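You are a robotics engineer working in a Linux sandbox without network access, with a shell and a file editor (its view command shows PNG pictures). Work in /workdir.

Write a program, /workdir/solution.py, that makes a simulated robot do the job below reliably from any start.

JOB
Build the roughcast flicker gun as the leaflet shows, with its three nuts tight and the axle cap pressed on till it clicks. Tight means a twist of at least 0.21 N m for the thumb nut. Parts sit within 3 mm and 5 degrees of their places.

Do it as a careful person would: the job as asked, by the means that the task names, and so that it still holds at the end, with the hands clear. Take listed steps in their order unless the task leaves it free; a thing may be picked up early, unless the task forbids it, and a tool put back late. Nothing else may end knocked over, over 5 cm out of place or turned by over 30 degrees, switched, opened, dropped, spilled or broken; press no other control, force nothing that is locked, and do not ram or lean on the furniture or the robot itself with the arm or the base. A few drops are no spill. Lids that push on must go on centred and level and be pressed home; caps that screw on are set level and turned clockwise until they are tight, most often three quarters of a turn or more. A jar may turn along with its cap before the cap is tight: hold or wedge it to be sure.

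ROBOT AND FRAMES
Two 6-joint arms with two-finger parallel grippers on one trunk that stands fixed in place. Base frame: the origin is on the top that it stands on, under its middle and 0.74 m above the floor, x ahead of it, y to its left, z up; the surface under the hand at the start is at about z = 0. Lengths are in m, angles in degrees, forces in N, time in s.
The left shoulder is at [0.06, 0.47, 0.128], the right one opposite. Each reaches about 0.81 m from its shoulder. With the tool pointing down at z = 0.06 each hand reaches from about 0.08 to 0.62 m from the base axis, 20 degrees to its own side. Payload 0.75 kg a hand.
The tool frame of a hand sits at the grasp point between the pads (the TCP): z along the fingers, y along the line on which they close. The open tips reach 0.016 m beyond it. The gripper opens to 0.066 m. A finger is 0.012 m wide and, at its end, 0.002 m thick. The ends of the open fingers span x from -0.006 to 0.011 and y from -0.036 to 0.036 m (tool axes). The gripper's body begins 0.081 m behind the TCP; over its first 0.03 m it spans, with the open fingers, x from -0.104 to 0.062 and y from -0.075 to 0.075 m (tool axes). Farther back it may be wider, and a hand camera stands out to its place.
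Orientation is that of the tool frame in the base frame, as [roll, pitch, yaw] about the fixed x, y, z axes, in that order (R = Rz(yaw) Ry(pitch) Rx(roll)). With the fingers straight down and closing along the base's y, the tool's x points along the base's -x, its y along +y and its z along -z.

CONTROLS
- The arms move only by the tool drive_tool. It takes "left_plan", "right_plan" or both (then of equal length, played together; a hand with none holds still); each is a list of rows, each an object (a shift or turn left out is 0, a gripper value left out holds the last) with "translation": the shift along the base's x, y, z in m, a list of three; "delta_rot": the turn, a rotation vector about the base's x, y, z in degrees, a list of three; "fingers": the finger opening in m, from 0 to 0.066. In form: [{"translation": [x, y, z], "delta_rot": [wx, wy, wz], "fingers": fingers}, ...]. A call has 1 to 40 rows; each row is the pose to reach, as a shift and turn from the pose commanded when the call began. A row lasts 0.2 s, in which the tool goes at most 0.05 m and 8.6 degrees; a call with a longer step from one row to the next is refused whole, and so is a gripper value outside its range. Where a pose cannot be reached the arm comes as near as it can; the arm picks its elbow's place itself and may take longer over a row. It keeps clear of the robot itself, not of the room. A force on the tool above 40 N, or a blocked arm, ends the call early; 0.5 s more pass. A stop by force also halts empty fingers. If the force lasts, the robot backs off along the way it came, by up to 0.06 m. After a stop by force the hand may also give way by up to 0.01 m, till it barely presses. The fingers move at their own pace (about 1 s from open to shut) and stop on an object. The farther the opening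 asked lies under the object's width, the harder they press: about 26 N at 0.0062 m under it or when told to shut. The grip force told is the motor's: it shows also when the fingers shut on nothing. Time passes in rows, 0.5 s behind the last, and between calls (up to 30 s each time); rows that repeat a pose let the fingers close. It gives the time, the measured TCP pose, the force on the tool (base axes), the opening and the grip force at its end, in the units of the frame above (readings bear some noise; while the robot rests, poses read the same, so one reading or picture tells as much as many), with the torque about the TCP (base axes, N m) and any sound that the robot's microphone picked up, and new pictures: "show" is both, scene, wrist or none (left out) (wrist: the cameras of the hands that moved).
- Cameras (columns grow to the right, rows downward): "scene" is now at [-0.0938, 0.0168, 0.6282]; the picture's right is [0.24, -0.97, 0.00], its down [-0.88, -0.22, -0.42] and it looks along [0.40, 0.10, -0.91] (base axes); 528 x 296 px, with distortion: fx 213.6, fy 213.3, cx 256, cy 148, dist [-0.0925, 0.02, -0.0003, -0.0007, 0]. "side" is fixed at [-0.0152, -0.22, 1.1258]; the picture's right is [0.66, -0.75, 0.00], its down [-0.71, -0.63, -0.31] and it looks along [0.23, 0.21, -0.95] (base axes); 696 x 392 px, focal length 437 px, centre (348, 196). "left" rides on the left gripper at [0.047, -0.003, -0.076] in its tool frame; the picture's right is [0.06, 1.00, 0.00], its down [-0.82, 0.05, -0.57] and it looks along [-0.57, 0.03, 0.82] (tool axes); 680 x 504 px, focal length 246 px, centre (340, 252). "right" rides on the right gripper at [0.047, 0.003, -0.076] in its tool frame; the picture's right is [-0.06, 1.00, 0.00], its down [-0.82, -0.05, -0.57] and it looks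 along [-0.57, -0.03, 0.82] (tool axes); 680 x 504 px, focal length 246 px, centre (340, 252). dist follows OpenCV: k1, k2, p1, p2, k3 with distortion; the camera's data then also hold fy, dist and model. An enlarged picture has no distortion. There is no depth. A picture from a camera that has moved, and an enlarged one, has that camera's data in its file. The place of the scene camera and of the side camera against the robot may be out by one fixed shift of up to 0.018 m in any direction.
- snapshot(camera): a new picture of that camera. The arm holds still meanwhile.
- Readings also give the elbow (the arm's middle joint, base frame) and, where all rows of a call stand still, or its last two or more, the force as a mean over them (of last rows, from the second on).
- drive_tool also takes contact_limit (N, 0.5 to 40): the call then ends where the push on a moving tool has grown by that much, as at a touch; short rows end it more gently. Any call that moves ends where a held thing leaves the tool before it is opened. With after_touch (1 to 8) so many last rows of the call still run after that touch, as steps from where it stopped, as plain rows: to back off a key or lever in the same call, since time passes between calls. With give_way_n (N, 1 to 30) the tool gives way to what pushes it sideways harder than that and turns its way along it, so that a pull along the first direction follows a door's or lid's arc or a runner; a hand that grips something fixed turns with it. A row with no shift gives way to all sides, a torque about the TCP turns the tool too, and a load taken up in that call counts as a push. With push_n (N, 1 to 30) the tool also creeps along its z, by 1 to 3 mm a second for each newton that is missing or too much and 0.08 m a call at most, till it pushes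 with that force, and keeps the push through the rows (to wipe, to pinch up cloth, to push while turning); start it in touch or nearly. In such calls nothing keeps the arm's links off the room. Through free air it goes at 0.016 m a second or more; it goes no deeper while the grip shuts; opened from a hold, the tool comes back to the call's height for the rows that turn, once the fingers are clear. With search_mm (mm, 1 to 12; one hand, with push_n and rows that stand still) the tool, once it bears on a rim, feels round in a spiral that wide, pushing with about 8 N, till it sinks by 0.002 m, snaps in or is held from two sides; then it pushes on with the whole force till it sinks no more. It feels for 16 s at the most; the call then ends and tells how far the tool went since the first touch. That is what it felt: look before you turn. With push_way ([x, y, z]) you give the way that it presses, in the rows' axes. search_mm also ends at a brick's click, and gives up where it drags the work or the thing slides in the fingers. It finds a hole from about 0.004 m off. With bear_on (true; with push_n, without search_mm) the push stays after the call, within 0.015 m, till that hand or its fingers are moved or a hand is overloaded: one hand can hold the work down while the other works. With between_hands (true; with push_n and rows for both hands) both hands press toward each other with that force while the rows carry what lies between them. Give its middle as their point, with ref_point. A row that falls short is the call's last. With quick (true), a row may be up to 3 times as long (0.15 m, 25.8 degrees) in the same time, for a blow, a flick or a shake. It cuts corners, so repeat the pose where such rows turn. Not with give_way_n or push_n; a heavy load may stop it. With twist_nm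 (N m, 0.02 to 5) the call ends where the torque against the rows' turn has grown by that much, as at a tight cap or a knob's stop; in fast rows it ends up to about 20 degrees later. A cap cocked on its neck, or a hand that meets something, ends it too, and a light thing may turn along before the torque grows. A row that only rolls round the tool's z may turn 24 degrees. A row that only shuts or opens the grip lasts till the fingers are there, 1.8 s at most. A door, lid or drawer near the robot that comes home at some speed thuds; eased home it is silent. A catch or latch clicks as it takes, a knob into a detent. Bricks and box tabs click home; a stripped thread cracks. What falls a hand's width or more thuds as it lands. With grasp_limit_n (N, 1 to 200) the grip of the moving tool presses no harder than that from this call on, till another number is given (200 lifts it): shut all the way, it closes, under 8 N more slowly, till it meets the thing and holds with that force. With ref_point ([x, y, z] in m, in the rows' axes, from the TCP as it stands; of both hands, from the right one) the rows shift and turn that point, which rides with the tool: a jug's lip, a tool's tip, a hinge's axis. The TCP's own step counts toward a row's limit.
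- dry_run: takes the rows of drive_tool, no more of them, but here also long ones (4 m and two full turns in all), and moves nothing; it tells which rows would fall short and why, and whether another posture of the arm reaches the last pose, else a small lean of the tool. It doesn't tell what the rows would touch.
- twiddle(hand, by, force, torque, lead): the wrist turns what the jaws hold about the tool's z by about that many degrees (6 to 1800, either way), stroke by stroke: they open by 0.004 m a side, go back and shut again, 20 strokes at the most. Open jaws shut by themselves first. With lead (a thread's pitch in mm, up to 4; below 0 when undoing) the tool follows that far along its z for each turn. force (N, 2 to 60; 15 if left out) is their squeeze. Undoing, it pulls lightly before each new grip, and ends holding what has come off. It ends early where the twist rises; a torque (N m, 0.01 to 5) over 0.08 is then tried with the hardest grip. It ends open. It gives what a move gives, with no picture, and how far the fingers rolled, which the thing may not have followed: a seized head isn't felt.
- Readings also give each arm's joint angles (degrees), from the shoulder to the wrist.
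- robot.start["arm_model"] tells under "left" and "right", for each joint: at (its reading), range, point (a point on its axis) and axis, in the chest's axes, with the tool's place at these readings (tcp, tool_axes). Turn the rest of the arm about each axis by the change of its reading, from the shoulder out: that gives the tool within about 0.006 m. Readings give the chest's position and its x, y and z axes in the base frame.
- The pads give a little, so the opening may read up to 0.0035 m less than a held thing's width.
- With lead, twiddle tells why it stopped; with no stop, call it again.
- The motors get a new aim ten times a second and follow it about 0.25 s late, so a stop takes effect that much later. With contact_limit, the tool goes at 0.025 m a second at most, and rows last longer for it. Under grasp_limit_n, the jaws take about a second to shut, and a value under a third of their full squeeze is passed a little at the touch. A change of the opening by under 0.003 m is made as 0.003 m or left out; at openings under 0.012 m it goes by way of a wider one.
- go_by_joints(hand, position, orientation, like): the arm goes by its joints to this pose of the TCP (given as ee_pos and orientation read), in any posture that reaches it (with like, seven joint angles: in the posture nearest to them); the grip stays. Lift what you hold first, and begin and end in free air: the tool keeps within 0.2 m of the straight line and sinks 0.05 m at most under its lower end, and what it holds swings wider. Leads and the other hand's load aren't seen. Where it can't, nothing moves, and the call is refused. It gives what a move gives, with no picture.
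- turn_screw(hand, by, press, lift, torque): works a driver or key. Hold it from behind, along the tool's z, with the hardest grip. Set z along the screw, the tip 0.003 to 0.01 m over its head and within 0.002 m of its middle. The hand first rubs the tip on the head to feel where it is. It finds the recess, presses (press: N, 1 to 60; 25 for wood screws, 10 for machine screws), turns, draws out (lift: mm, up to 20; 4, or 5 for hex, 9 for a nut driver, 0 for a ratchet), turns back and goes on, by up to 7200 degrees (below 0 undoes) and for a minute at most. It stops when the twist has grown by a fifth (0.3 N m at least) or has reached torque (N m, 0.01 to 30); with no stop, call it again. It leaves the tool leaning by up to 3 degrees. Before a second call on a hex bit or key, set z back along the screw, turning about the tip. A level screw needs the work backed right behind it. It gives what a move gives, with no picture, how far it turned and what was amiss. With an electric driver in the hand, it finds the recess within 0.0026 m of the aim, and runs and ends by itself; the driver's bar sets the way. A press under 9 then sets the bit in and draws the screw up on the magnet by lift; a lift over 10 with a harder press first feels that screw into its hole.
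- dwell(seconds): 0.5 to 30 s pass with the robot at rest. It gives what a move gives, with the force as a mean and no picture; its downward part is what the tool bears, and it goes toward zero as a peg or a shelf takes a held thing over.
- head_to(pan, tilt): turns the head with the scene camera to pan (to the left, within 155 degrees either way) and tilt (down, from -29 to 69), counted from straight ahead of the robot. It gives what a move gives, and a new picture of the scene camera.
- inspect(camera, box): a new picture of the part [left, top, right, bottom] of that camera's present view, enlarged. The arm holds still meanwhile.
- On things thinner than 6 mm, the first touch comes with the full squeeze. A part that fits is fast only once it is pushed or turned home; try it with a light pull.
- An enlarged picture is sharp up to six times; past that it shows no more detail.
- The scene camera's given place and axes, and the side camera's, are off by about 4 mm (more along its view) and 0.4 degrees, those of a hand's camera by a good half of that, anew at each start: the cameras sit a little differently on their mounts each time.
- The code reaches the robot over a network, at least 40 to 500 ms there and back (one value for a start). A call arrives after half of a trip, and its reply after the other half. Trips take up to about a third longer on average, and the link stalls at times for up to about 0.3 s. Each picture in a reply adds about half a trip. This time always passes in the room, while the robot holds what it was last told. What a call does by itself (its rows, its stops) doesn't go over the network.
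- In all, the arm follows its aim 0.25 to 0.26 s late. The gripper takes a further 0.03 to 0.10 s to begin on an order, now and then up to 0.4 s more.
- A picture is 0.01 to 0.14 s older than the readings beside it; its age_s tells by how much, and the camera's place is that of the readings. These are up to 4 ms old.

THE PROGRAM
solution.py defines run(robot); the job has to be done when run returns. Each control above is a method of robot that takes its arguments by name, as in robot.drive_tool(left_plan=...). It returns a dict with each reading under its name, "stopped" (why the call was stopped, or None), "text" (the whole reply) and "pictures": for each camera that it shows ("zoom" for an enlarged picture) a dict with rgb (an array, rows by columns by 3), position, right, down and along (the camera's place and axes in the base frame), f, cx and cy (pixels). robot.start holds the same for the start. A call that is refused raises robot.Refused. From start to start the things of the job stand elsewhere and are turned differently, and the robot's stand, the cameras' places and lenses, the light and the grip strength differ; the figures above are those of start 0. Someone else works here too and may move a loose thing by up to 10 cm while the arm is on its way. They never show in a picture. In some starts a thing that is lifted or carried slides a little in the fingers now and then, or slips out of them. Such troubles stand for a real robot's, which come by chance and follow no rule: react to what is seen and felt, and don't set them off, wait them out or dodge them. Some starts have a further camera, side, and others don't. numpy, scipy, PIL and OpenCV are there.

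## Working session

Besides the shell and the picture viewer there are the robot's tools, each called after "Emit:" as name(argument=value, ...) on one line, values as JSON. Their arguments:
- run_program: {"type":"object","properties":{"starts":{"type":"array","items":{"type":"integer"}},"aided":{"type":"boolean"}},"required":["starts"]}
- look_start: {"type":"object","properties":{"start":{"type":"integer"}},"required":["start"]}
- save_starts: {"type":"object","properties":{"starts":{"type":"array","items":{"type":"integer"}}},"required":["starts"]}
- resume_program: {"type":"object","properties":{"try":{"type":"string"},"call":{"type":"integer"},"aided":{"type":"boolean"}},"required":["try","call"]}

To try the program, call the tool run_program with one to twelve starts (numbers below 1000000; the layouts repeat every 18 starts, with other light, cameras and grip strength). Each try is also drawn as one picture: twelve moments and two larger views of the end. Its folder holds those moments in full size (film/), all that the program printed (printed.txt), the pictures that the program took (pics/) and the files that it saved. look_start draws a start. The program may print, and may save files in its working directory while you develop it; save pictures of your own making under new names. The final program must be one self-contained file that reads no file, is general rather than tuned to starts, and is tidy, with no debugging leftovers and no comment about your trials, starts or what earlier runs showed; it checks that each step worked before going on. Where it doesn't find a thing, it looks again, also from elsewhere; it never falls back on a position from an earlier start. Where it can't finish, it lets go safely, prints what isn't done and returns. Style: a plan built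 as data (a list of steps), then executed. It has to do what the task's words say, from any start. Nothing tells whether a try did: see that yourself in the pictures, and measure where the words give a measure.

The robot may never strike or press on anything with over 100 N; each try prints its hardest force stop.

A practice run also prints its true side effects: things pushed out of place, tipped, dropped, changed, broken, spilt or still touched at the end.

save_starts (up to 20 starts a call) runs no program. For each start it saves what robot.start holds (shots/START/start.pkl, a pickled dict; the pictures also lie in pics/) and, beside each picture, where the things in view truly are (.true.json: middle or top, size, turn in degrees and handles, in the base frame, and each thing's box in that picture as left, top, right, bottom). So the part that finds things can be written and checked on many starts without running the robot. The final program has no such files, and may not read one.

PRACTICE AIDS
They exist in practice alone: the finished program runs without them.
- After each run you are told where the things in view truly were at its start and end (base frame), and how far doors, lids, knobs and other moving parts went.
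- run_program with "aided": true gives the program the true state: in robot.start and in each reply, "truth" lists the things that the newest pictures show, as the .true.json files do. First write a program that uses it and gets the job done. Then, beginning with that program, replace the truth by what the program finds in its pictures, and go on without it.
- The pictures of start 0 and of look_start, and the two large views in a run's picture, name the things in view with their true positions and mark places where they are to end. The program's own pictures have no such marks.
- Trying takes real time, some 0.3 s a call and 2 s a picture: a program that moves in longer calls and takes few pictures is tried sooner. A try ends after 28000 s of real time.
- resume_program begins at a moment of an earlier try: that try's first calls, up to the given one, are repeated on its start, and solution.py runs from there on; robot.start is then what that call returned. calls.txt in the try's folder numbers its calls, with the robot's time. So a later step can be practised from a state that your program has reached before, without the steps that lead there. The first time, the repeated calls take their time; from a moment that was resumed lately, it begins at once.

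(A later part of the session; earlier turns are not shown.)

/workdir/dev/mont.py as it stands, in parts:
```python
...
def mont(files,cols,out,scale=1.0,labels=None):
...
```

Emit:
run_program(starts=[165,166,167,168,169,170,174,178,179,182])

```text
start 165: the program ran to its end; ended at 1712 s after 1020 calls; force stops 0; side effects: none; picture: runs/064_start165/film.png
truly, at the start (base frame, m): flicker gun frame middle [0.342, 0.025, 0.085], turned -85.0 degrees; square shaft middle [0.315, 0.46, 0.092], turned -90.0 degrees; spring comb wheel middle [0.258, 0.214, 0.009], turned -94.0 degrees; nylon spacer middle [0.131, -0.364, 0.006], turned -49.0 degrees; spring comb wheel middle [0.226, 0.354, 0.009], turned -82.0 degrees; nylon spacer middle [0.291, -0.444, 0.006], turned -7.0 degrees; spring comb wheel middle [0.157, -0.123, 0.009], turned -13.0 degrees; nylon spacer middle [0.569, -0.319, 0.006], turned -82.0 degrees; spring comb wheel middle [0.174, -0.258, 0.009], turned 95.0 degrees; flicker bar middle [0.38, 0.46, 0.07], turned -90.0 degrees; wooden carrying handle middle [0.373, 0.503, 0.056], turned -58.0 degrees; curved hood middle [0.398, -0.268, 0.056], turned 76.0 degrees; upper side plate middle [0.439, 0.29, 0.013], turned -90.0 degrees; crank middle [0.492, 0.026, 0.025], turned -98.0 degrees; thumb nut middle [0.173, 0.082, 0.007], turned -8.0 degrees; thumb nut middle [0.163, 0.176, 0.007], turned 97.0 degrees
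truly, at the end (base frame, m): flicker gun frame middle [0.34, 0.032, 0.085], turned -80.0 degrees; square shaft middle [0.337, 0.027, 0.082], turned -168.0 degrees; spring comb wheel middle [0.337, 0.027, 0.016], turned -79.0 degrees; nylon spacer middle [0.337, 0.026, 0.061], turned 100.0 degrees; spring comb wheel middle [0.336, 0.027, 0.076], turned -78.0 degrees; nylon spacer middle [0.336, 0.026, 0.031], turned 148.0 degrees; spring comb wheel middle [0.336, 0.026, 0.046], turned 12.0 degrees; nylon spacer middle [0.337, 0.027, 0.091], turned -28.0 degrees; spring comb wheel middle [0.337, 0.027, 0.106], turned 102.0 degrees; flicker bar middle [0.359, -0.029, 0.06], turned -156.0 degrees; wooden carrying handle middle [0.395, 0.124, 0.06], turned 166.0 degrees; curved hood middle [0.338, 0.015, 0.06], turned -80.0 degrees; upper side plate middle [0.339, 0.033, 0.13], turned -79.0 degrees; crank middle [0.343, -0.005, 0.167], turned -78.0 degrees; thumb nut middle [0.41, 0.02, 0.128], turned 72.0 degrees; thumb nut middle [0.395, 0.123, 0.128], turned 162.0 degrees
bring the crank within reach: the crank is not seen in the hand
bring the crank within reach: the crank is not where it was
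bring the crank within reach: the crank is not where it was
first wheel: the left hand lost what it held
third wheel: the wheel is not on its seat
tighten the first nut: it bears 0.44 N m
tighten the second nut: the nut slid out of the fingers
tighten the second nut: it bears 0.37 N m
tighten the third nut: it bears 0.37 N m
The flicker gun is built.

start 166: the program ran to its end; ended at 1311 s after 892 calls; force stops 0; side effects: none; picture: runs/064_start166/film.png
truly, at the start (base frame, m): flicker gun frame middle [0.343, 0.041, 0.085], turned -93.0 degrees; square shaft middle [0.315, 0.46, 0.092], turned -90.0 degrees; spring comb wheel middle [0.265, 0.22, 0.009], turned -90.0 degrees; nylon spacer middle [0.285, -0.311, 0.006], turned -5.0 degrees; spring comb wheel middle [0.204, 0.359, 0.009], turned -31.0 degrees; nylon spacer middle [0.429, -0.371, 0.006], turned 31.0 degrees; spring comb wheel middle [0.245, -0.151, 0.009], turned -87.0 degrees; nylon spacer middle [0.603, -0.286, 0.006], turned -96.0 degrees; spring comb wheel middle [0.172, -0.273, 0.009], turned 86.0 degrees; flicker bar middle [0.38, 0.46, 0.07], turned -90.0 degrees; wooden carrying handle middle [0.573, 0.292, 0.056], turned 170.0 degrees; curved hood middle [0.425, -0.237, 0.056], turned -86.0 degrees; upper side plate middle [0.439, 0.291, 0.013], turned -90.0 degrees; crank middle [0.485, -0.055, 0.025], turned -95.0 degrees; thumb nut middle [0.176, 0.094, 0.007], turned 1.0 degrees; thumb nut middle [0.155, 0.037, 0.007], turned -144.0 degrees
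truly, at the end (base frame, m): flicker gun frame middle [0.342, 0.045, 0.085], turned -93.0 degrees; square shaft middle [0.338, 0.04, 0.082], turned 178.0 degrees; spring comb wheel middle [0.338, 0.04, 0.016], turned -92.0 degrees; nylon spacer middle [0.338, 0.04, 0.031], turned 46.0 degrees; spring comb wheel middle [0.338, 0.04, 0.106], turned 88.0 degrees; nylon spacer middle [0.338, 0.04, 0.061], turned -32.0 degrees; spring comb wheel middle [0.338, 0.04, 0.046], turned -92.0 degrees; nylon spacer middle [0.338, 0.04, 0.091], turned -47.0 degrees; spring comb wheel middle [0.338, 0.04, 0.076], turned 88.0 degrees; flicker bar middle [0.347, -0.019, 0.06], turned -167.0 degrees; wooden carrying handle middle [0.416, 0.122, 0.06], turned 141.0 degrees; curved hood middle [0.336, 0.03, 0.06], turned -93.0 degrees; upper side plate middle [0.343, 0.045, 0.13], turned -93.0 degrees; crank middle [0.336, 0.008, 0.167], turned -92.0 degrees; thumb nut middle [0.261, -0.037, 0.128], turned -34.0 degrees; thumb nut middle [0.417, 0.122, 0.128], turned 170.0 degrees
second spacer: the spacer is not where it was
tighten the first nut: it bears 0.33 N m
tighten the second nut: it bears 0.38 N m
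tighten the third nut: it bears 0.33 N m
The flicker gun is built.

start 167: the program ran to its end; ended at 1315 s after 844 calls; force stops 0; side effects: none; picture: runs/064_start167/film.png
truly, at the start (base frame, m): flicker gun frame middle [0.357, 0.043, 0.085], turned -85.0 degrees; square shaft middle [0.315, 0.46, 0.092], turned -90.0 degrees; spring comb wheel middle [0.226, 0.229, 0.009], turned -88.0 degrees; nylon spacer middle [0.342, -0.471, 0.006], turned -41.0 degrees; spring comb wheel middle [0.097, 0.266, 0.009], turned -1.0 degrees; nylon spacer middle [0.08, -0.261, 0.006], turned -97.0 degrees; spring comb wheel middle [0.238, -0.145, 0.009], turned -99.0 degrees; nylon spacer middle [0.424, -0.358, 0.006], turned 70.0 degrees; spring comb wheel middle [0.264, -0.286, 0.009], turned -91.0 degrees; flicker bar middle [0.38, 0.46, 0.07], turned -90.0 degrees; wooden carrying handle middle [0.301, 0.353, 0.056], turned -158.0 degrees; curved hood middle [0.412, -0.161, 0.056], turned -89.0 degrees; upper side plate middle [0.428, 0.277, 0.013], turned -90.0 degrees; crank middle [0.498, 0.023, 0.025], turned -88.0 degrees; thumb nut middle [0.137, 0.169, 0.007], turned -35.0 degrees; thumb nut middle [0.194, 0.05, 0.007], turned -61.0 degrees
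truly, at the end (base frame, m): flicker gun frame middle [0.358, 0.044, 0.085], turned -85.0 degrees; square shaft middle [0.354, 0.039, 0.082], turned -175.0 degrees; spring comb wheel middle [0.354, 0.039, 0.016], turned -85.0 degrees; spring comb wheel middle [0.355, 0.039, 0.046], turned -86.0 degrees; wooden carrying handle middle [0.422, 0.128, 0.06], turned -167.0 degrees; curved hood middle [0.354, 0.027, 0.06], turned -85.0 degrees; upper side plate middle [0.359, 0.043, 0.13], turned -85.0 degrees; crank middle [0.357, 0.007, 0.167], turned -85.0 degrees; thumb nut middle [0.422, 0.129, 0.128], turned -73.0 degrees; thumb nut middle [0.427, 0.025, 0.128], turned -42.0 degrees; thumb nut middle [0.288, -0.047, 0.128], turned -77.0 degrees; axle cap middle [0.354, 0.038, 0.168], turned 151.0 degrees; long plaster leaf middle [0.305, -0.56, 0.01], turned 0.0 degrees; long plaster leaf middle [0.445, -0.56, 0.01], turned 0.0 degrees; long plaster leaf middle [0.305, -0.63, 0.01], turned 0.0 degrees; long plaster leaf middle [0.445, -0.63, 0.01], turned 0.0 degrees
bring the crank within reach: the crank has moved
tighten the first nut: it bears 0.40 N m
tighten the second nut: it bears 0.42 N m
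tighten the third nut: it bears 0.40 N m
crank: the left hand lost what it held
The flicker gun is built.

start 168: the program ran to its end; ended at 1565 s after 847 calls; force stops 0; side effects: none; picture: runs/064_start168/film.png
truly, at the start (base frame, m): flicker gun frame middle [0.335, 0.044, 0.085], turned -82.0 degrees; square shaft middle [0.315, 0.46, 0.092], turned -90.0 degrees; spring comb wheel middle [0.213, 0.225, 0.009], turned -89.0 degrees; nylon spacer middle [0.181, -0.328, 0.006], turned -60.0 degrees; spring comb wheel middle [0.217, 0.382, 0.009], turned -160.0 degrees; nylon spacer middle [0.397, -0.383, 0.006], turned -135.0 degrees; spring comb wheel middle [0.086, -0.111, 0.009], turned -4.0 degrees; nylon spacer middle [0.156, -0.222, 0.006], turned -100.0 degrees; spring comb wheel middle [0.589, -0.324, 0.009], turned 98.0 degrees; flicker bar middle [0.38, 0.46, 0.07], turned -90.0 degrees; wooden carrying handle middle [0.259, 0.511, 0.056], turned 159.0 degrees; curved hood middle [0.357, -0.211, 0.056], turned 179.0 degrees; upper side plate middle [0.439, 0.29, 0.013], turned -90.0 degrees; crank middle [0.496, 0.0, 0.025], turned -85.0 degrees; thumb nut middle [0.077, 0.022, 0.007], turned 4.0 degrees; thumb nut middle [0.19, 0.082, 0.007], turned 126.0 degrees
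truly, at the end (base frame, m): flicker gun frame middle [0.335, 0.046, 0.085], turned -82.0 degrees; square shaft middle [0.332, 0.04, 0.082], turned -171.0 degrees; nylon spacer middle [0.333, 0.04, 0.091], turned -157.0 degrees; nylon spacer middle [0.332, 0.041, 0.031], turned -110.0 degrees; nylon spacer middle [0.332, 0.041, 0.061], turned 160.0 degrees; spring comb wheel middle [0.332, 0.04, 0.076], turned -173.0 degrees; flicker bar middle [0.352, -0.017, 0.06], turned -156.0 degrees; wooden carrying handle middle [0.394, 0.136, 0.06], turned 96.0 degrees; curved hood middle [0.333, 0.03, 0.06], turned -82.0 degrees; upper side plate middle [0.336, 0.047, 0.13], turned -82.0 degrees; crank middle [0.337, 0.008, 0.167], turned -81.0 degrees; thumb nut middle [0.271, -0.05, 0.128], turned 100.0 degrees; thumb nut middle [0.405, 0.032, 0.128], turned 117.0 degrees; thumb nut middle [0.394, 0.135, 0.128], turned 142.0 degrees; axle cap middle [0.332, 0.04, 0.168], turned -130.0 degrees; long plaster leaf middle [0.305, -0.56, 0.01], turned 0.0 degrees
tighten the first nut: it bears 0.37 N m
tighten the second nut: it bears 0.41 N m
tighten the third nut: it bears 0.38 N m
axle cap: the cap is not where it was
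The flicker gun is built.

start 169: the program ran to its end; ended at 1839 s after 1154 calls; force stops 0; side effects: none; picture: runs/064_start169/film.png
truly, at the start (base frame, m): flicker gun frame middle [0.277, 0.042, 0.085], turned -93.0 degrees; square shaft middle [0.265, 0.46, 0.092], turned -90.0 degrees; spring comb wheel middle [0.209, 0.224, 0.009], turned -86.0 degrees; nylon spacer middle [0.091, -0.14, 0.006], turned -39.0 degrees; spring comb wheel middle [0.191, 0.351, 0.009], turned -171.0 degrees; nylon spacer middle [0.277, -0.383, 0.006], turned 128.0 degrees; spring comb wheel middle [0.215, -0.14, 0.009], turned -90.0 degrees; nylon spacer middle [0.378, -0.488, 0.006], turned 69.0 degrees; spring comb wheel middle [0.176, -0.273, 0.009], turned 169.0 degrees; flicker bar middle [0.33, 0.46, 0.07], turned -90.0 degrees; wooden carrying handle middle [0.193, 0.442, 0.056], turned -49.0 degrees; curved hood middle [0.365, -0.222, 0.056], turned -91.0 degrees; upper side plate middle [0.383, 0.278, 0.013], turned -92.0 degrees; crank middle [0.438, 0.01, 0.025], turned -93.0 degrees; thumb nut middle [0.109, -0.026, 0.007], turned 151.0 degrees; thumb nut middle [0.011, -0.11, 0.007], turned 110.0 degrees
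truly, at the end (base frame, m): flicker gun frame middle [0.288, 0.053, 0.085], turned -93.0 degrees; square shaft middle [0.284, 0.047, 0.082], turned 177.0 degrees; spring comb wheel middle [0.285, 0.048, 0.016], turned -91.0 degrees; nylon spacer middle [0.284, 0.047, 0.091], turned -18.0 degrees; spring comb wheel middle [0.284, 0.048, 0.106], turned 87.0 degrees; nylon spacer middle [0.285, 0.048, 0.061], turned -173.0 degrees; spring comb wheel middle [0.284, 0.047, 0.046], turned -94.0 degrees; nylon spacer middle [0.284, 0.048, 0.031], turned 143.0 degrees; spring comb wheel middle [0.284, 0.047, 0.076], turned 177.0 degrees; flicker bar middle [0.293, -0.011, 0.06], turned -168.0 degrees; wooden carrying handle middle [0.364, 0.129, 0.06], turned 110.0 degrees; curved hood middle [0.282, 0.037, 0.06], turned -93.0 degrees; upper side plate middle [0.288, 0.054, 0.13], turned -93.0 degrees; crank middle [0.283, 0.015, 0.167], turned -94.0 degrees; thumb nut middle [0.206, -0.028, 0.128], turned 25.0 degrees; thumb nut middle [0.354, 0.025, 0.128], turned 124.0 degrees
first spacer: the spacer is not where it was
third spacer: the hand does not get to the spacer
tighten the first nut: it bears 0.34 N m
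tighten the second nut: it bears 0.30 N m
set on the third nut: the right hand lost what it held
set on the third nut: the nut has moved
set on the third nut: there is no way to take it
set on the third nut: the nut has moved
set on the third nut: no nut is to be seen
set on the third nut: the right arm was stopped: out of reach
set on the third nut: the nut is not on its seat
set on the third nut: the nut had to be taken off the gun
tighten the third nut: it bears 0.32 N m
The flicker gun is built.

start 170: the program ran to its end; ended at 1291 s after 862 calls; force stops 0; side effects: none; picture: runs/064_start170/film.png
truly, at the start (base frame, m): flicker gun frame middle [0.36, 0.033, 0.085], turned -93.0 degrees; square shaft middle [0.315, 0.46, 0.092], turned -90.0 degrees; spring comb wheel middle [0.228, 0.222, 0.009], turned -77.0 degrees; nylon spacer middle [0.208, -0.239, 0.006], turned -77.0 degrees; spring comb wheel middle [0.08, 0.317, 0.009], turned -158.0 degrees; nylon spacer middle [0.103, -0.358, 0.006], turned 162.0 degrees; spring comb wheel middle [0.273, -0.141, 0.009], turned -86.0 degrees; nylon spacer middle [0.302, -0.295, 0.006], turned -91.0 degrees; spring comb wheel middle [0.094, -0.245, 0.009], turned -168.0 degrees; flicker bar middle [0.38, 0.46, 0.07], turned -90.0 degrees; wooden carrying handle middle [0.304, 0.551, 0.056], turned -102.0 degrees; curved hood middle [0.432, -0.204, 0.056], turned -88.0 degrees; upper side plate middle [0.429, 0.289, 0.013], turned -88.0 degrees; crank middle [0.498, 0.06, 0.025], turned -92.0 degrees; thumb nut middle [0.082, -0.115, 0.007], turned -46.0 degrees; thumb nut middle [0.122, 0.059, 0.007], turned 115.0 degrees
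truly, at the end (base frame, m): flicker gun frame middle [0.367, 0.042, 0.085], turned -91.0 degrees; square shaft middle [0.363, 0.037, 0.082], turned 179.0 degrees; spring comb wheel middle [0.363, 0.037, 0.016], turned -91.0 degrees; nylon spacer middle [0.362, 0.037, 0.031], turned 165.0 degrees; spring comb wheel middle [0.363, 0.037, 0.106], turned 89.0 degrees; nylon spacer middle [0.363, 0.037, 0.091], turned -64.0 degrees; spring comb wheel middle [0.363, 0.037, 0.046], turned -91.0 degrees; nylon spacer middle [0.362, 0.037, 0.061], turned -122.0 degrees; spring comb wheel middle [0.363, 0.037, 0.076], turned 179.0 degrees; flicker bar middle [0.374, -0.022, 0.06], turned -167.0 degrees; wooden carrying handle middle [0.439, 0.12, 0.06], turned 111.0 degrees; curved hood middle [0.361, 0.026, 0.06], turned -91.0 degrees; upper side plate middle [0.368, 0.043, 0.13], turned -91.0 degrees; crank middle [0.361, 0.005, 0.167], turned -91.0 degrees; thumb nut middle [0.287, -0.041, 0.128], turned -20.0 degrees; thumb nut middle [0.44, 0.12, 0.128], turned 60.0 degrees
tighten the first nut: it bears 0.38 N m
tighten the second nut: it bears 0.35 N m
tighten the third nut: it bears 0.32 N m
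The flicker gun is built.

start 174: the program ran to its end; ended at 1518 s after 914 calls; force stops 0; side effects: none; picture: runs/064_start174/film.png
truly, at the start (base frame, m): flicker gun frame middle [0.319, 0.144, 0.085], turned -97.0 degrees; square shaft middle [0.315, 0.56, 0.092], turned -90.0 degrees; spring comb wheel middle [0.265, 0.32, 0.009], turned -90.0 degrees; nylon spacer middle [0.463, -0.229, 0.006], turned -23.0 degrees; spring comb wheel middle [0.248, 0.457, 0.009], turned -90.0 degrees; nylon spacer middle [0.29, -0.251, 0.006], turned -108.0 degrees; spring comb wheel middle [0.249, -0.047, 0.009], turned -86.0 degrees; nylon spacer middle [0.215, -0.28, 0.006], turned 101.0 degrees; spring comb wheel middle [0.191, -0.181, 0.009], turned -108.0 degrees; flicker bar middle [0.38, 0.56, 0.07], turned -90.0 degrees; wooden carrying handle middle [0.236, 0.559, 0.056], turned 120.0 degrees; curved hood middle [0.42, -0.105, 0.056], turned -84.0 degrees; upper side plate middle [0.426, 0.374, 0.013], turned -93.0 degrees; crank middle [0.473, 0.092, 0.025], turned -80.0 degrees; thumb nut middle [0.122, 0.089, 0.007], turned 20.0 degrees; thumb nut middle [0.148, -0.037, 0.007], turned 73.0 degrees
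truly, at the end (base frame, m): flicker gun frame middle [0.319, 0.147, 0.085], turned -97.0 degrees; square shaft middle [0.315, 0.141, 0.082], turned 173.0 degrees; spring comb wheel middle [0.315, 0.141, 0.016], turned -97.0 degrees; nylon spacer middle [0.315, 0.141, 0.031], turned 44.0 degrees; spring comb wheel middle [0.314, 0.141, 0.076], turned -97.0 degrees; nylon spacer middle [0.315, 0.142, 0.091], turned -113.0 degrees; spring comb wheel middle [0.315, 0.142, 0.046], turned -98.0 degrees; nylon spacer middle [0.315, 0.141, 0.061], turned 157.0 degrees; spring comb wheel middle [0.315, 0.142, 0.106], turned -97.0 degrees; flicker bar middle [0.319, 0.082, 0.06], turned -177.0 degrees; wooden carrying handle middle [0.4, 0.216, 0.06], turned 52.0 degrees; curved hood middle [0.312, 0.131, 0.06], turned -98.0 degrees; upper side plate middle [0.32, 0.147, 0.13], turned -97.0 degrees; crank middle [0.311, 0.109, 0.167], turned -97.0 degrees; thumb nut middle [0.231, 0.072, 0.128], turned 120.0 degrees; thumb nut middle [0.383, 0.114, 0.128], turned 71.0 degrees
bring the crank within reach: the crank is not seen in the hand
tighten the first nut: it bears 0.35 N m
tighten the second nut: it bears 0.36 N m
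set on the third nut: the nut is not where it was
tighten the third nut: it bears 0.33 N m
The flicker gun is built.

start 178: the program ran to its end; ended at 1408 s after 920 calls; force stops 0; side effects: none; picture: runs/064_start178/film.png
truly, at the start (base frame, m): flicker gun frame middle [0.337, 0.031, 0.085], turned -91.0 degrees; square shaft middle [0.315, 0.46, 0.092], turned -90.0 degrees; spring comb wheel middle [0.101, 0.137, 0.009], turned 18.0 degrees; nylon spacer middle [0.3, -0.174, 0.006], turned -85.0 degrees; spring comb wheel middle [0.257, 0.29, 0.009], turned 82.0 degrees; nylon spacer middle [0.433, -0.274, 0.006], turned 94.0 degrees; spring comb wheel middle [0.119, -0.147, 0.009], turned 9.0 degrees; nylon spacer middle [0.233, -0.111, 0.006], turned -21.0 degrees; spring comb wheel middle [0.288, -0.315, 0.009], turned 128.0 degrees; flicker bar middle [0.38, 0.46, 0.07], turned -90.0 degrees; wooden carrying handle middle [0.531, 0.483, 0.056], turned 34.0 degrees; curved hood middle [0.563, -0.359, 0.056], turned 87.0 degrees; upper side plate middle [0.439, 0.29, 0.013], turned -90.0 degrees; crank middle [0.468, -0.057, 0.025], turned -101.0 degrees; thumb nut middle [0.356, -0.137, 0.007], turned 117.0 degrees; thumb nut middle [0.161, -0.01, 0.007], turned 43.0 degrees
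truly, at the end (base frame, m): flicker gun frame middle [0.338, 0.032, 0.085], turned -92.0 degrees; square shaft middle [0.335, 0.027, 0.082], turned 178.0 degrees; spring comb wheel middle [0.335, 0.026, 0.046], turned -2.0 degrees; spring comb wheel middle [0.335, 0.027, 0.016], turned 88.0 degrees; nylon spacer middle [0.334, 0.027, 0.031], turned 104.0 degrees; spring comb wheel middle [0.335, 0.027, 0.076], turned -2.0 degrees; spring comb wheel middle [0.334, 0.026, 0.106], turned -92.0 degrees; flicker bar middle [0.345, -0.033, 0.06], turned -166.0 degrees; wooden carrying handle middle [0.413, 0.108, 0.06], turned -14.0 degrees; curved hood middle [0.333, 0.016, 0.06], turned -92.0 degrees; upper side plate middle [0.339, 0.033, 0.13], turned -92.0 degrees; crank middle [0.333, -0.005, 0.167], turned -92.0 degrees; thumb nut middle [0.258, -0.051, 0.128], turned -91.0 degrees; thumb nut middle [0.412, 0.109, 0.128], turned -119.0 degrees; thumb nut middle [0.405, 0.005, 0.128], turned 1.0 degrees; axle cap middle [0.334, 0.026, 0.168], turned -133.0 degrees
first spacer: the spacer is not where it was
third wheel: the left hand lost what it held
tighten the first nut: it bears 0.43 N m
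tighten the second nut: it bears 0.40 N m
tighten the third nut: it bears 0.41 N m
The flicker gun is built.

start 179: the program ran to its end; ended at 1480 s after 866 calls; force stops 0; side effects: none; picture: runs/064_start179/film.png
truly, at the start (base frame, m): flicker gun frame middle [0.34, 0.039, 0.085], turned -93.0 degrees; square shaft middle [0.315, 0.46, 0.092], turned -90.0 degrees; spring comb wheel middle [0.262, 0.257, 0.009], turned -91.0 degrees; nylon spacer middle [0.191, -0.186, 0.006], turned -14.0 degrees; spring comb wheel middle [0.215, 0.454, 0.009], turned -163.0 degrees; nylon spacer middle [0.168, -0.381, 0.006], turned 103.0 degrees; spring comb wheel middle [0.292, -0.138, 0.009], turned -98.0 degrees; nylon spacer middle [0.398, -0.151, 0.006], turned 125.0 degrees; spring comb wheel middle [0.265, -0.27, 0.009], turned -90.0 degrees; flicker bar middle [0.38, 0.46, 0.07], turned -90.0 degrees; wooden carrying handle middle [0.341, 0.534, 0.056], turned -57.0 degrees; curved hood middle [0.538, -0.419, 0.056], turned -106.0 degrees; upper side plate middle [0.433, 0.284, 0.013], turned -92.0 degrees; crank middle [0.478, 0.076, 0.025], turned -98.0 degrees; thumb nut middle [0.111, 0.025, 0.007], turned -159.0 degrees; thumb nut middle [0.142, 0.187, 0.007], turned -18.0 degrees
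truly, at the end (base frame, m): flicker gun frame middle [0.345, 0.042, 0.085], turned -96.0 degrees; square shaft middle [0.341, 0.037, 0.082], turned 175.0 degrees; spring comb wheel middle [0.341, 0.037, 0.016], turned -95.0 degrees; nylon spacer middle [0.341, 0.037, 0.061], turned -140.0 degrees; spring comb wheel middle [0.342, 0.037, 0.106], turned -95.0 degrees; nylon spacer middle [0.342, 0.037, 0.091], turned -97.0 degrees; spring comb wheel middle [0.342, 0.037, 0.046], turned -95.0 degrees; nylon spacer middle [0.341, 0.037, 0.031], turned 115.0 degrees; spring comb wheel middle [0.342, 0.037, 0.076], turned 175.0 degrees; flicker bar middle [0.347, -0.023, 0.06], turned -171.0 degrees; wooden carrying handle middle [0.423, 0.114, 0.06], turned 152.0 degrees; curved hood middle [0.339, 0.026, 0.06], turned -96.0 degrees; upper side plate middle [0.345, 0.042, 0.13], turned -96.0 degrees; crank middle [0.338, 0.006, 0.167], turned -95.0 degrees; thumb nut middle [0.41, 0.011, 0.128], turned -109.0 degrees; thumb nut middle [0.424, 0.114, 0.128], turned -92.0 degrees
upper plate: the plate is not seen in the hand
tighten the first nut: it bears 0.55 N m
tighten the second nut: it bears 0.42 N m
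tighten the third nut: it bears 0.28 N m
The flicker gun is built.

start 182: the program ran to its end; ended at 1322 s after 817 calls; force stops 0; side effects: none; picture: runs/064_start182/film.png
truly, at the start (base frame, m): flicker gun frame middle [0.342, 0.035, 0.085], turned -88.0 degrees; square shaft middle [0.315, 0.46, 0.092], turned -90.0 degrees; spring comb wheel middle [0.318, 0.218, 0.009], turned -99.0 degrees; nylon spacer middle [0.101, -0.015, 0.006], turned 160.0 degrees; spring comb wheel middle [0.184, 0.29, 0.009], turned -104.0 degrees; nylon spacer middle [0.072, -0.26, 0.006], turned 67.0 degrees; spring comb wheel middle [0.244, -0.142, 0.009], turned -93.0 degrees; nylon spacer middle [0.47, -0.435, 0.006], turned -68.0 degrees; spring comb wheel middle [0.268, -0.323, 0.009], turned -88.0 degrees; flicker bar middle [0.38, 0.46, 0.07], turned -90.0 degrees; wooden carrying handle middle [0.427, 0.54, 0.056], turned -144.0 degrees; curved hood middle [0.423, -0.281, 0.056], turned -84.0 degrees; upper side plate middle [0.558, 0.365, 0.013], turned -105.0 degrees; crank middle [0.481, 0.072, 0.025], turned -83.0 degrees; thumb nut middle [0.112, 0.144, 0.007], turned 163.0 degrees; thumb nut middle [0.12, 0.085, 0.007], turned 92.0 degrees
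truly, at the end (base frame, m): flicker gun frame middle [0.338, 0.035, 0.085], turned -87.0 degrees; square shaft middle [0.334, 0.03, 0.082], turned -177.0 degrees; spring comb wheel middle [0.334, 0.03, 0.016], turned -87.0 degrees; nylon spacer middle [0.335, 0.03, 0.091], turned 17.0 degrees; spring comb wheel middle [0.335, 0.03, 0.076], turned 3.0 degrees; nylon spacer middle [0.335, 0.029, 0.061], turned 109.0 degrees; spring comb wheel middle [0.335, 0.03, 0.046], turned -177.0 degrees; nylon spacer middle [0.335, 0.03, 0.031], turned 1.0 degrees; spring comb wheel middle [0.334, 0.029, 0.106], turned 2.0 degrees; flicker bar middle [0.351, -0.029, 0.06], turned -163.0 degrees; wooden carrying handle middle [0.404, 0.119, 0.06], turned 70.0 degrees; curved hood middle [0.334, 0.019, 0.06], turned -87.0 degrees; upper side plate middle [0.339, 0.036, 0.13], turned -87.0 degrees; crank middle [0.337, -0.002, 0.167], turned -87.0 degrees; thumb nut middle [0.407, 0.014, 0.128], turned 107.0 degrees; thumb nut middle [0.405, 0.119, 0.128], turned 49.0 degrees
tighten the first nut: it bears 0.34 N m
tighten the second nut: it bears 0.37 N m
tighten the third nut: it bears 0.43 N m
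The flicker gun is built.
```

```bash
cd /workdir && cmp solution.py /tmp/final_g.py && echo same && python3 -m py_compile solution.py && wc solution.py && ls -d runs/064_start* && ls runs/064_start165/film | tail -5 && grep -n "open(\|pickle\|truth\|\.save(\|imwrite" solution.py | head -20; cat dev/mont.py
```

```text
same
  2155  13144 107279 solution.py
runs/064_start165
runs/064_start166
runs/064_start167
runs/064_start168
runs/064_start169
runs/064_start170
runs/064_start174
runs/064_start178
runs/064_start179
runs/064_start182
07_858s.png
08_1059s.png
09_1243s.png
10_1532s.png
11_1712s.png
import sys,glob
from PIL import Image, ImageDraw
def mont(files,cols,out,scale=1.0,labels=None):
    ims=[Image.open(f).convert('RGB') if isinstance(f,str) else Image.fromarray(f) for f in files]
    ims=[i.resize((int(i.width*scale),int(i.height*scale)),Image.LANCZOS) if scale!=1 else i for i in ims]
    w=max(i.width for i in ims); h=max(i.height for i in ims)
    W=Image.new('RGB',(w*cols,h*((len(ims)+cols-1)//cols)))
    d=ImageDraw.Draw(W)
    for k,i in enumerate(ims):
        W.paste(i,((k%cols)*w,(k//cols)*h))
        t=labels[k] if labels else (files[k].split('/')[-1] if isinstance(files[k],str) else str(k))
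        d.text(((k%cols)*w+3,(k//cols)*h+3),t,fill=(255,255,0))
    W.save(out)
if __name__=='__main__':
    mont(sys.argv[3:],int(sys.argv[1]),'/tmp/m.png',float(sys.argv[2]))
```

```bash
cd /workdir && for d in runs/064_start*; do echo "== $d"; tail -n 30 $d/printed.txt | cut -c1-200; done | head -250
```

```text
== runs/064_start165
bring the crank within reach: the crank is not seen in the hand
bring the crank within reach: the crank is not where it was
bring the crank within reach: the crank is not where it was
first wheel: the left hand lost what it held
third wheel: the wheel is not on its seat
tighten the first nut: it bears 0.44 N m
tighten the second nut: the nut slid out of the fingers
tighten the second nut: it bears 0.37 N m
tighten the third nut: it bears 0.37 N m
The flicker gun is built.
== runs/064_start166
second spacer: the spacer is not where it was
tighten the first nut: it bears 0.33 N m
tighten the second nut: it bears 0.38 N m
tighten the third nut: it bears 0.33 N m
The flicker gun is built.
== runs/064_start167
bring the crank within reach: the crank has moved
tighten the first nut: it bears 0.40 N m
tighten the second nut: it bears 0.42 N m
tighten the third nut: it bears 0.40 N m
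crank: the left hand lost what it held
The flicker gun is built.
== runs/064_start168
tighten the first nut: it bears 0.37 N m
tighten the second nut: it bears 0.41 N m
tighten the third nut: it bears 0.38 N m
axle cap: the cap is not where it was
The flicker gun is built.
== runs/064_start169
first spacer: the spacer is not where it was
third spacer: the hand does not get to the spacer
tighten the first nut: it bears 0.34 N m
tighten the second nut: it bears 0.30 N m
set on the third nut: the right hand lost what it held
set on the third nut: the nut has moved
set on the third nut: there is no way to take it
set on the third nut: the nut has moved
set on the third nut: no nut is to be seen
set on the third nut: the right arm was stopped: out of reach
set on the third nut: the nut is not on its seat
set on the third nut: the nut had to be taken off the gun
tighten the third nut: it bears 0.32 N m
The flicker gun is built.
== runs/064_start170
tighten the first nut: it bears 0.38 N m
tighten the second nut: it bears 0.35 N m
tighten the third nut: it bears 0.32 N m
The flicker gun is built.
== runs/064_start174
bring the crank within reach: the crank is not seen in the hand
tighten the first nut: it bears 0.35 N m
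tighten the second nut: it bears 0.36 N m
set on the third nut: the nut is not where it was
tighten the third nut: it bears 0.33 N m
The flicker gun is built.
== runs/064_start178
first spacer: the spacer is not where it was
third wheel: the left hand lost what it held
tighten the first nut: it bears 0.43 N m
tighten the second nut: it bears 0.40 N m
tighten the third nut: it bears 0.41 N m
The flicker gun is built.
== runs/064_start179
upper plate: the plate is not seen in the hand
tighten the first nut: it bears 0.55 N m
tighten the second nut: it bears 0.42 N m
tighten the third nut: it bears 0.28 N m
The flicker gun is built.
== runs/064_start182
tighten the first nut: it bears 0.34 N m
tighten the second nut: it bears 0.37 N m
tighten the third nut: it bears 0.43 N m
The flicker gun is built.
```

```bash
cd /workdir && ls runs/064_start165 && python3 -c "
import sys,glob
sys.path.insert(0,'dev')
from mont import mont
from PIL import Image
ds=sorted(glob.glob('runs/064_start*'))
fs=[sorted(glob.glob(d+'/film/*.png'))[-1] for d in ds]
print(fs, Image.open(fs[0]).size)
mont(fs,3,'/tmp/m.png',1.0,[d[-3:] for d in ds])
print(Image.open('/tmp/m.png').size)
"; grep -n "#" solution.py | head -40; grep -n -i "start [0-9]\|trial\|earlier run\|debug" solution.py | head
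```

```text
calls.txt
film
film.png
pics
printed.txt
solution.py
['runs/064_start165/film/11_1712s.png', 'runs/064_start166/film/11_1311s.png', 'runs/064_start167/film/11_1315s.png', 'runs/064_start168/film/11_1565s.png', 'runs/064_start169/film/11_1839s.png', 'runs/064_start170/film/11_1291s.png', 'runs/064_start174/film/11_1518s.png', 'runs/064_start178/film/11_1408s.png', 'runs/064_start179/film/11_1480s.png', 'runs/064_start182/film/11_1322s.png'] (640, 400)
(1920, 1600)
34:# ---------------------------------------------------------------- geometry
213:# ---------------------------------------------------------------- the kit and the hand
277:# ---------------------------------------------------------------- vision
557:# ---------------------------------------------------------------- the arms
820:# ---------------------------------------------------------------- the robot as a whole
935:# ---------------------------------------------------------------- finding the parts
1153:# ---------------------------------------------------------------- free space
1230:# ---------------------------------------------------------------- ways to hold the parts
1478:# ---------------------------------------------------------------- looking, taking and letting go
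1747:# ---------------------------------------------------------------- the job
```

View /tmp/m.png

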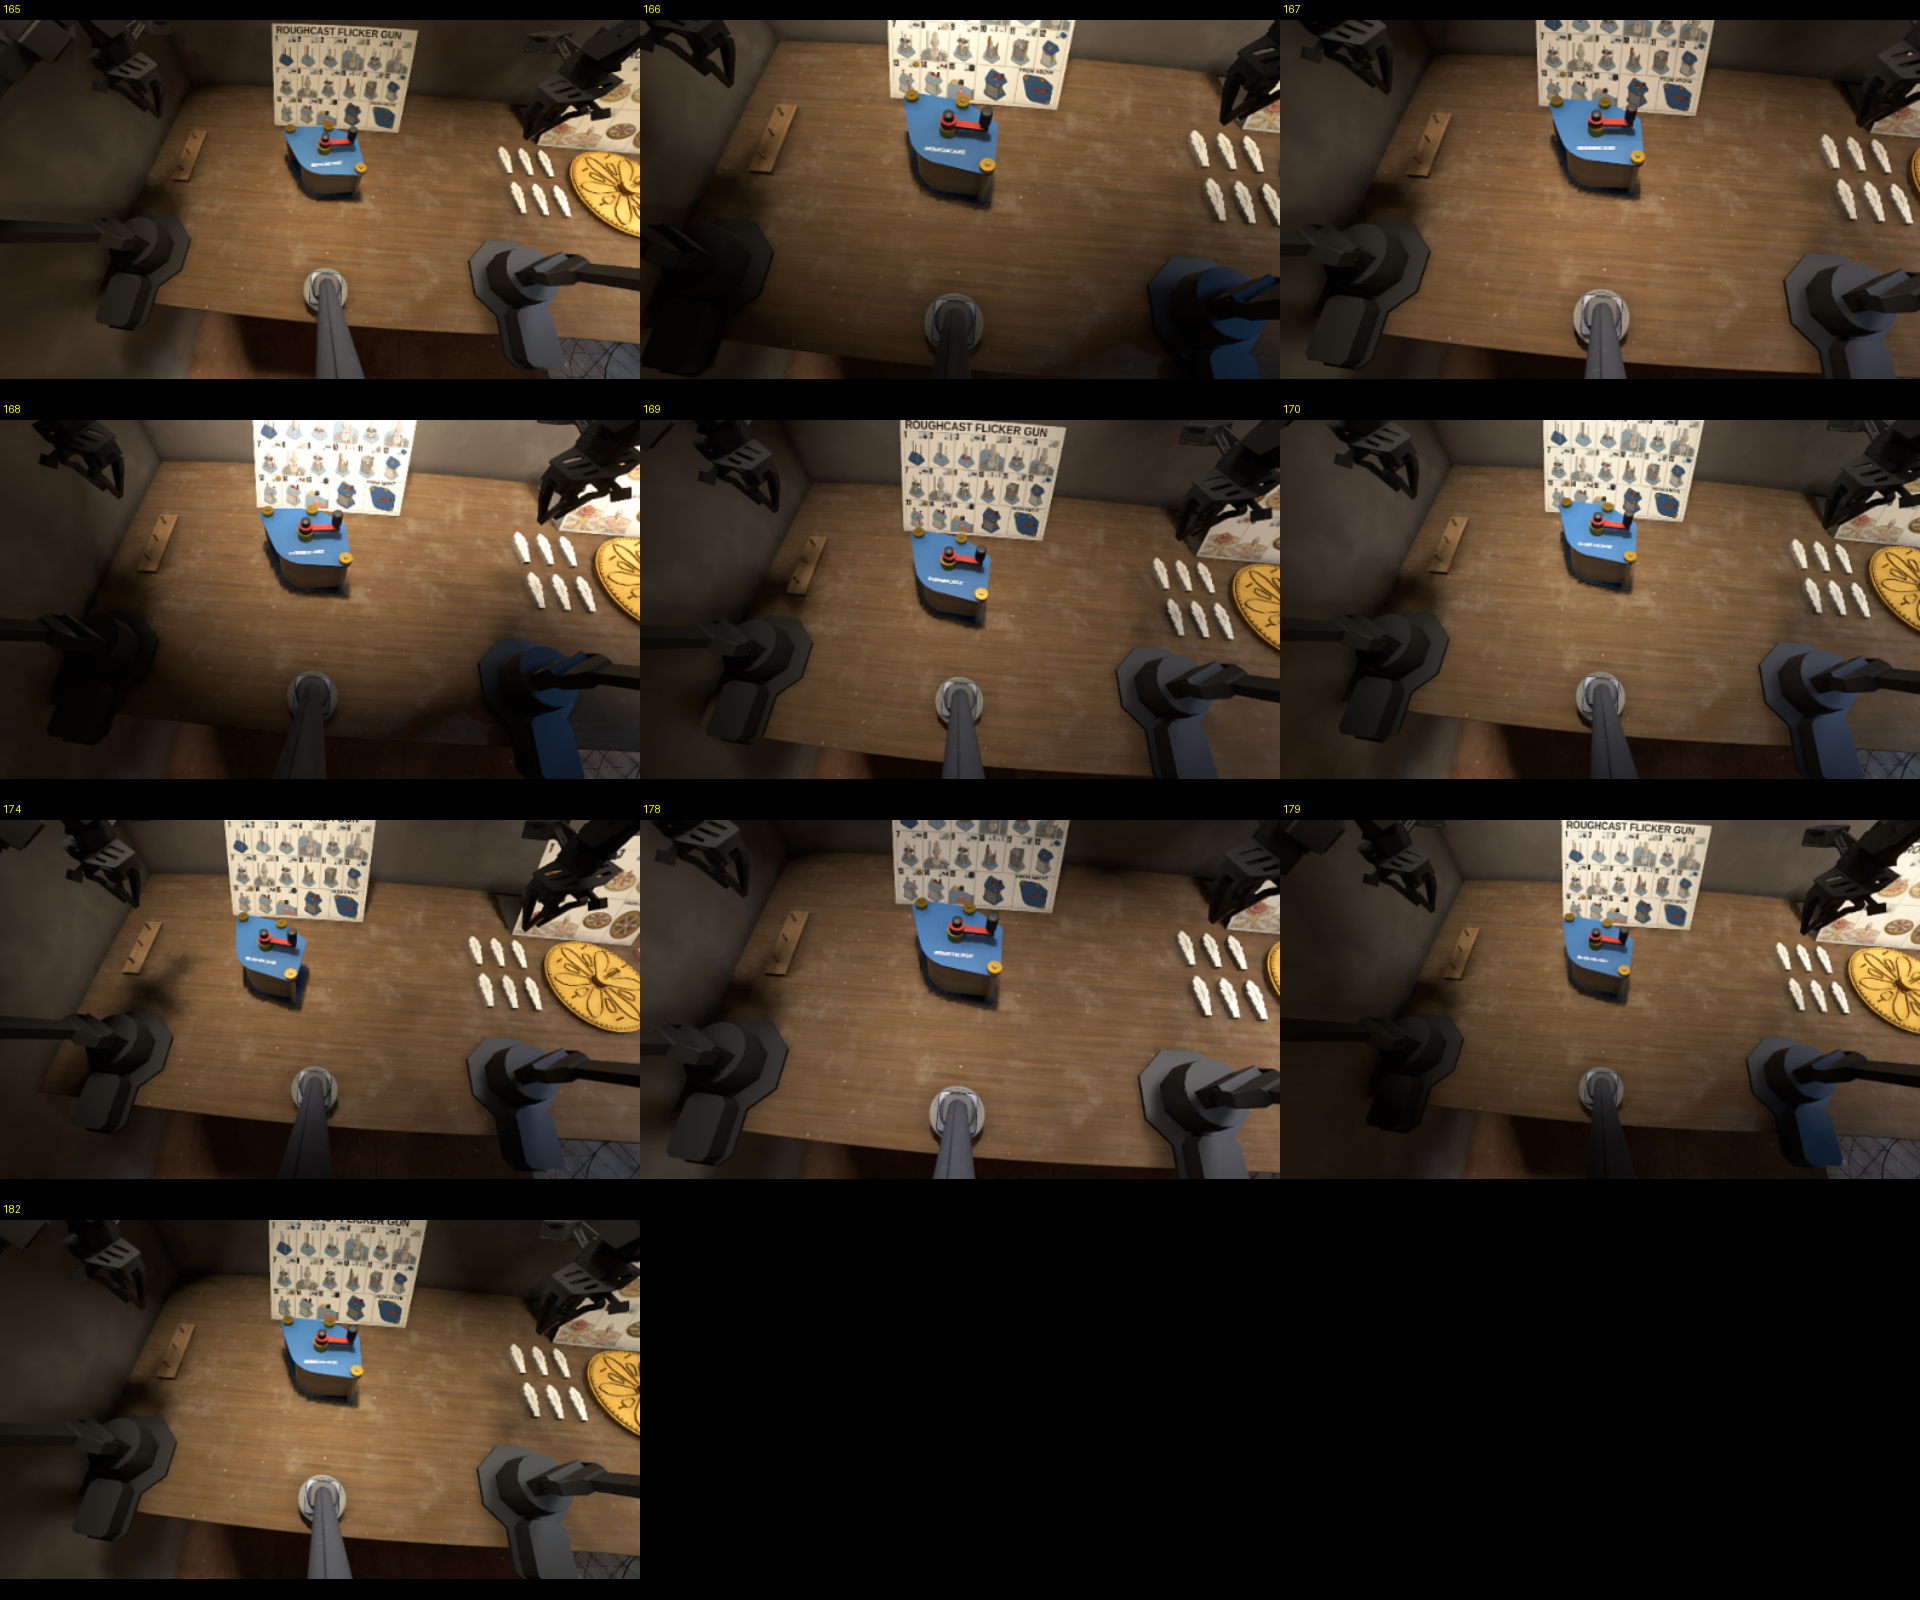

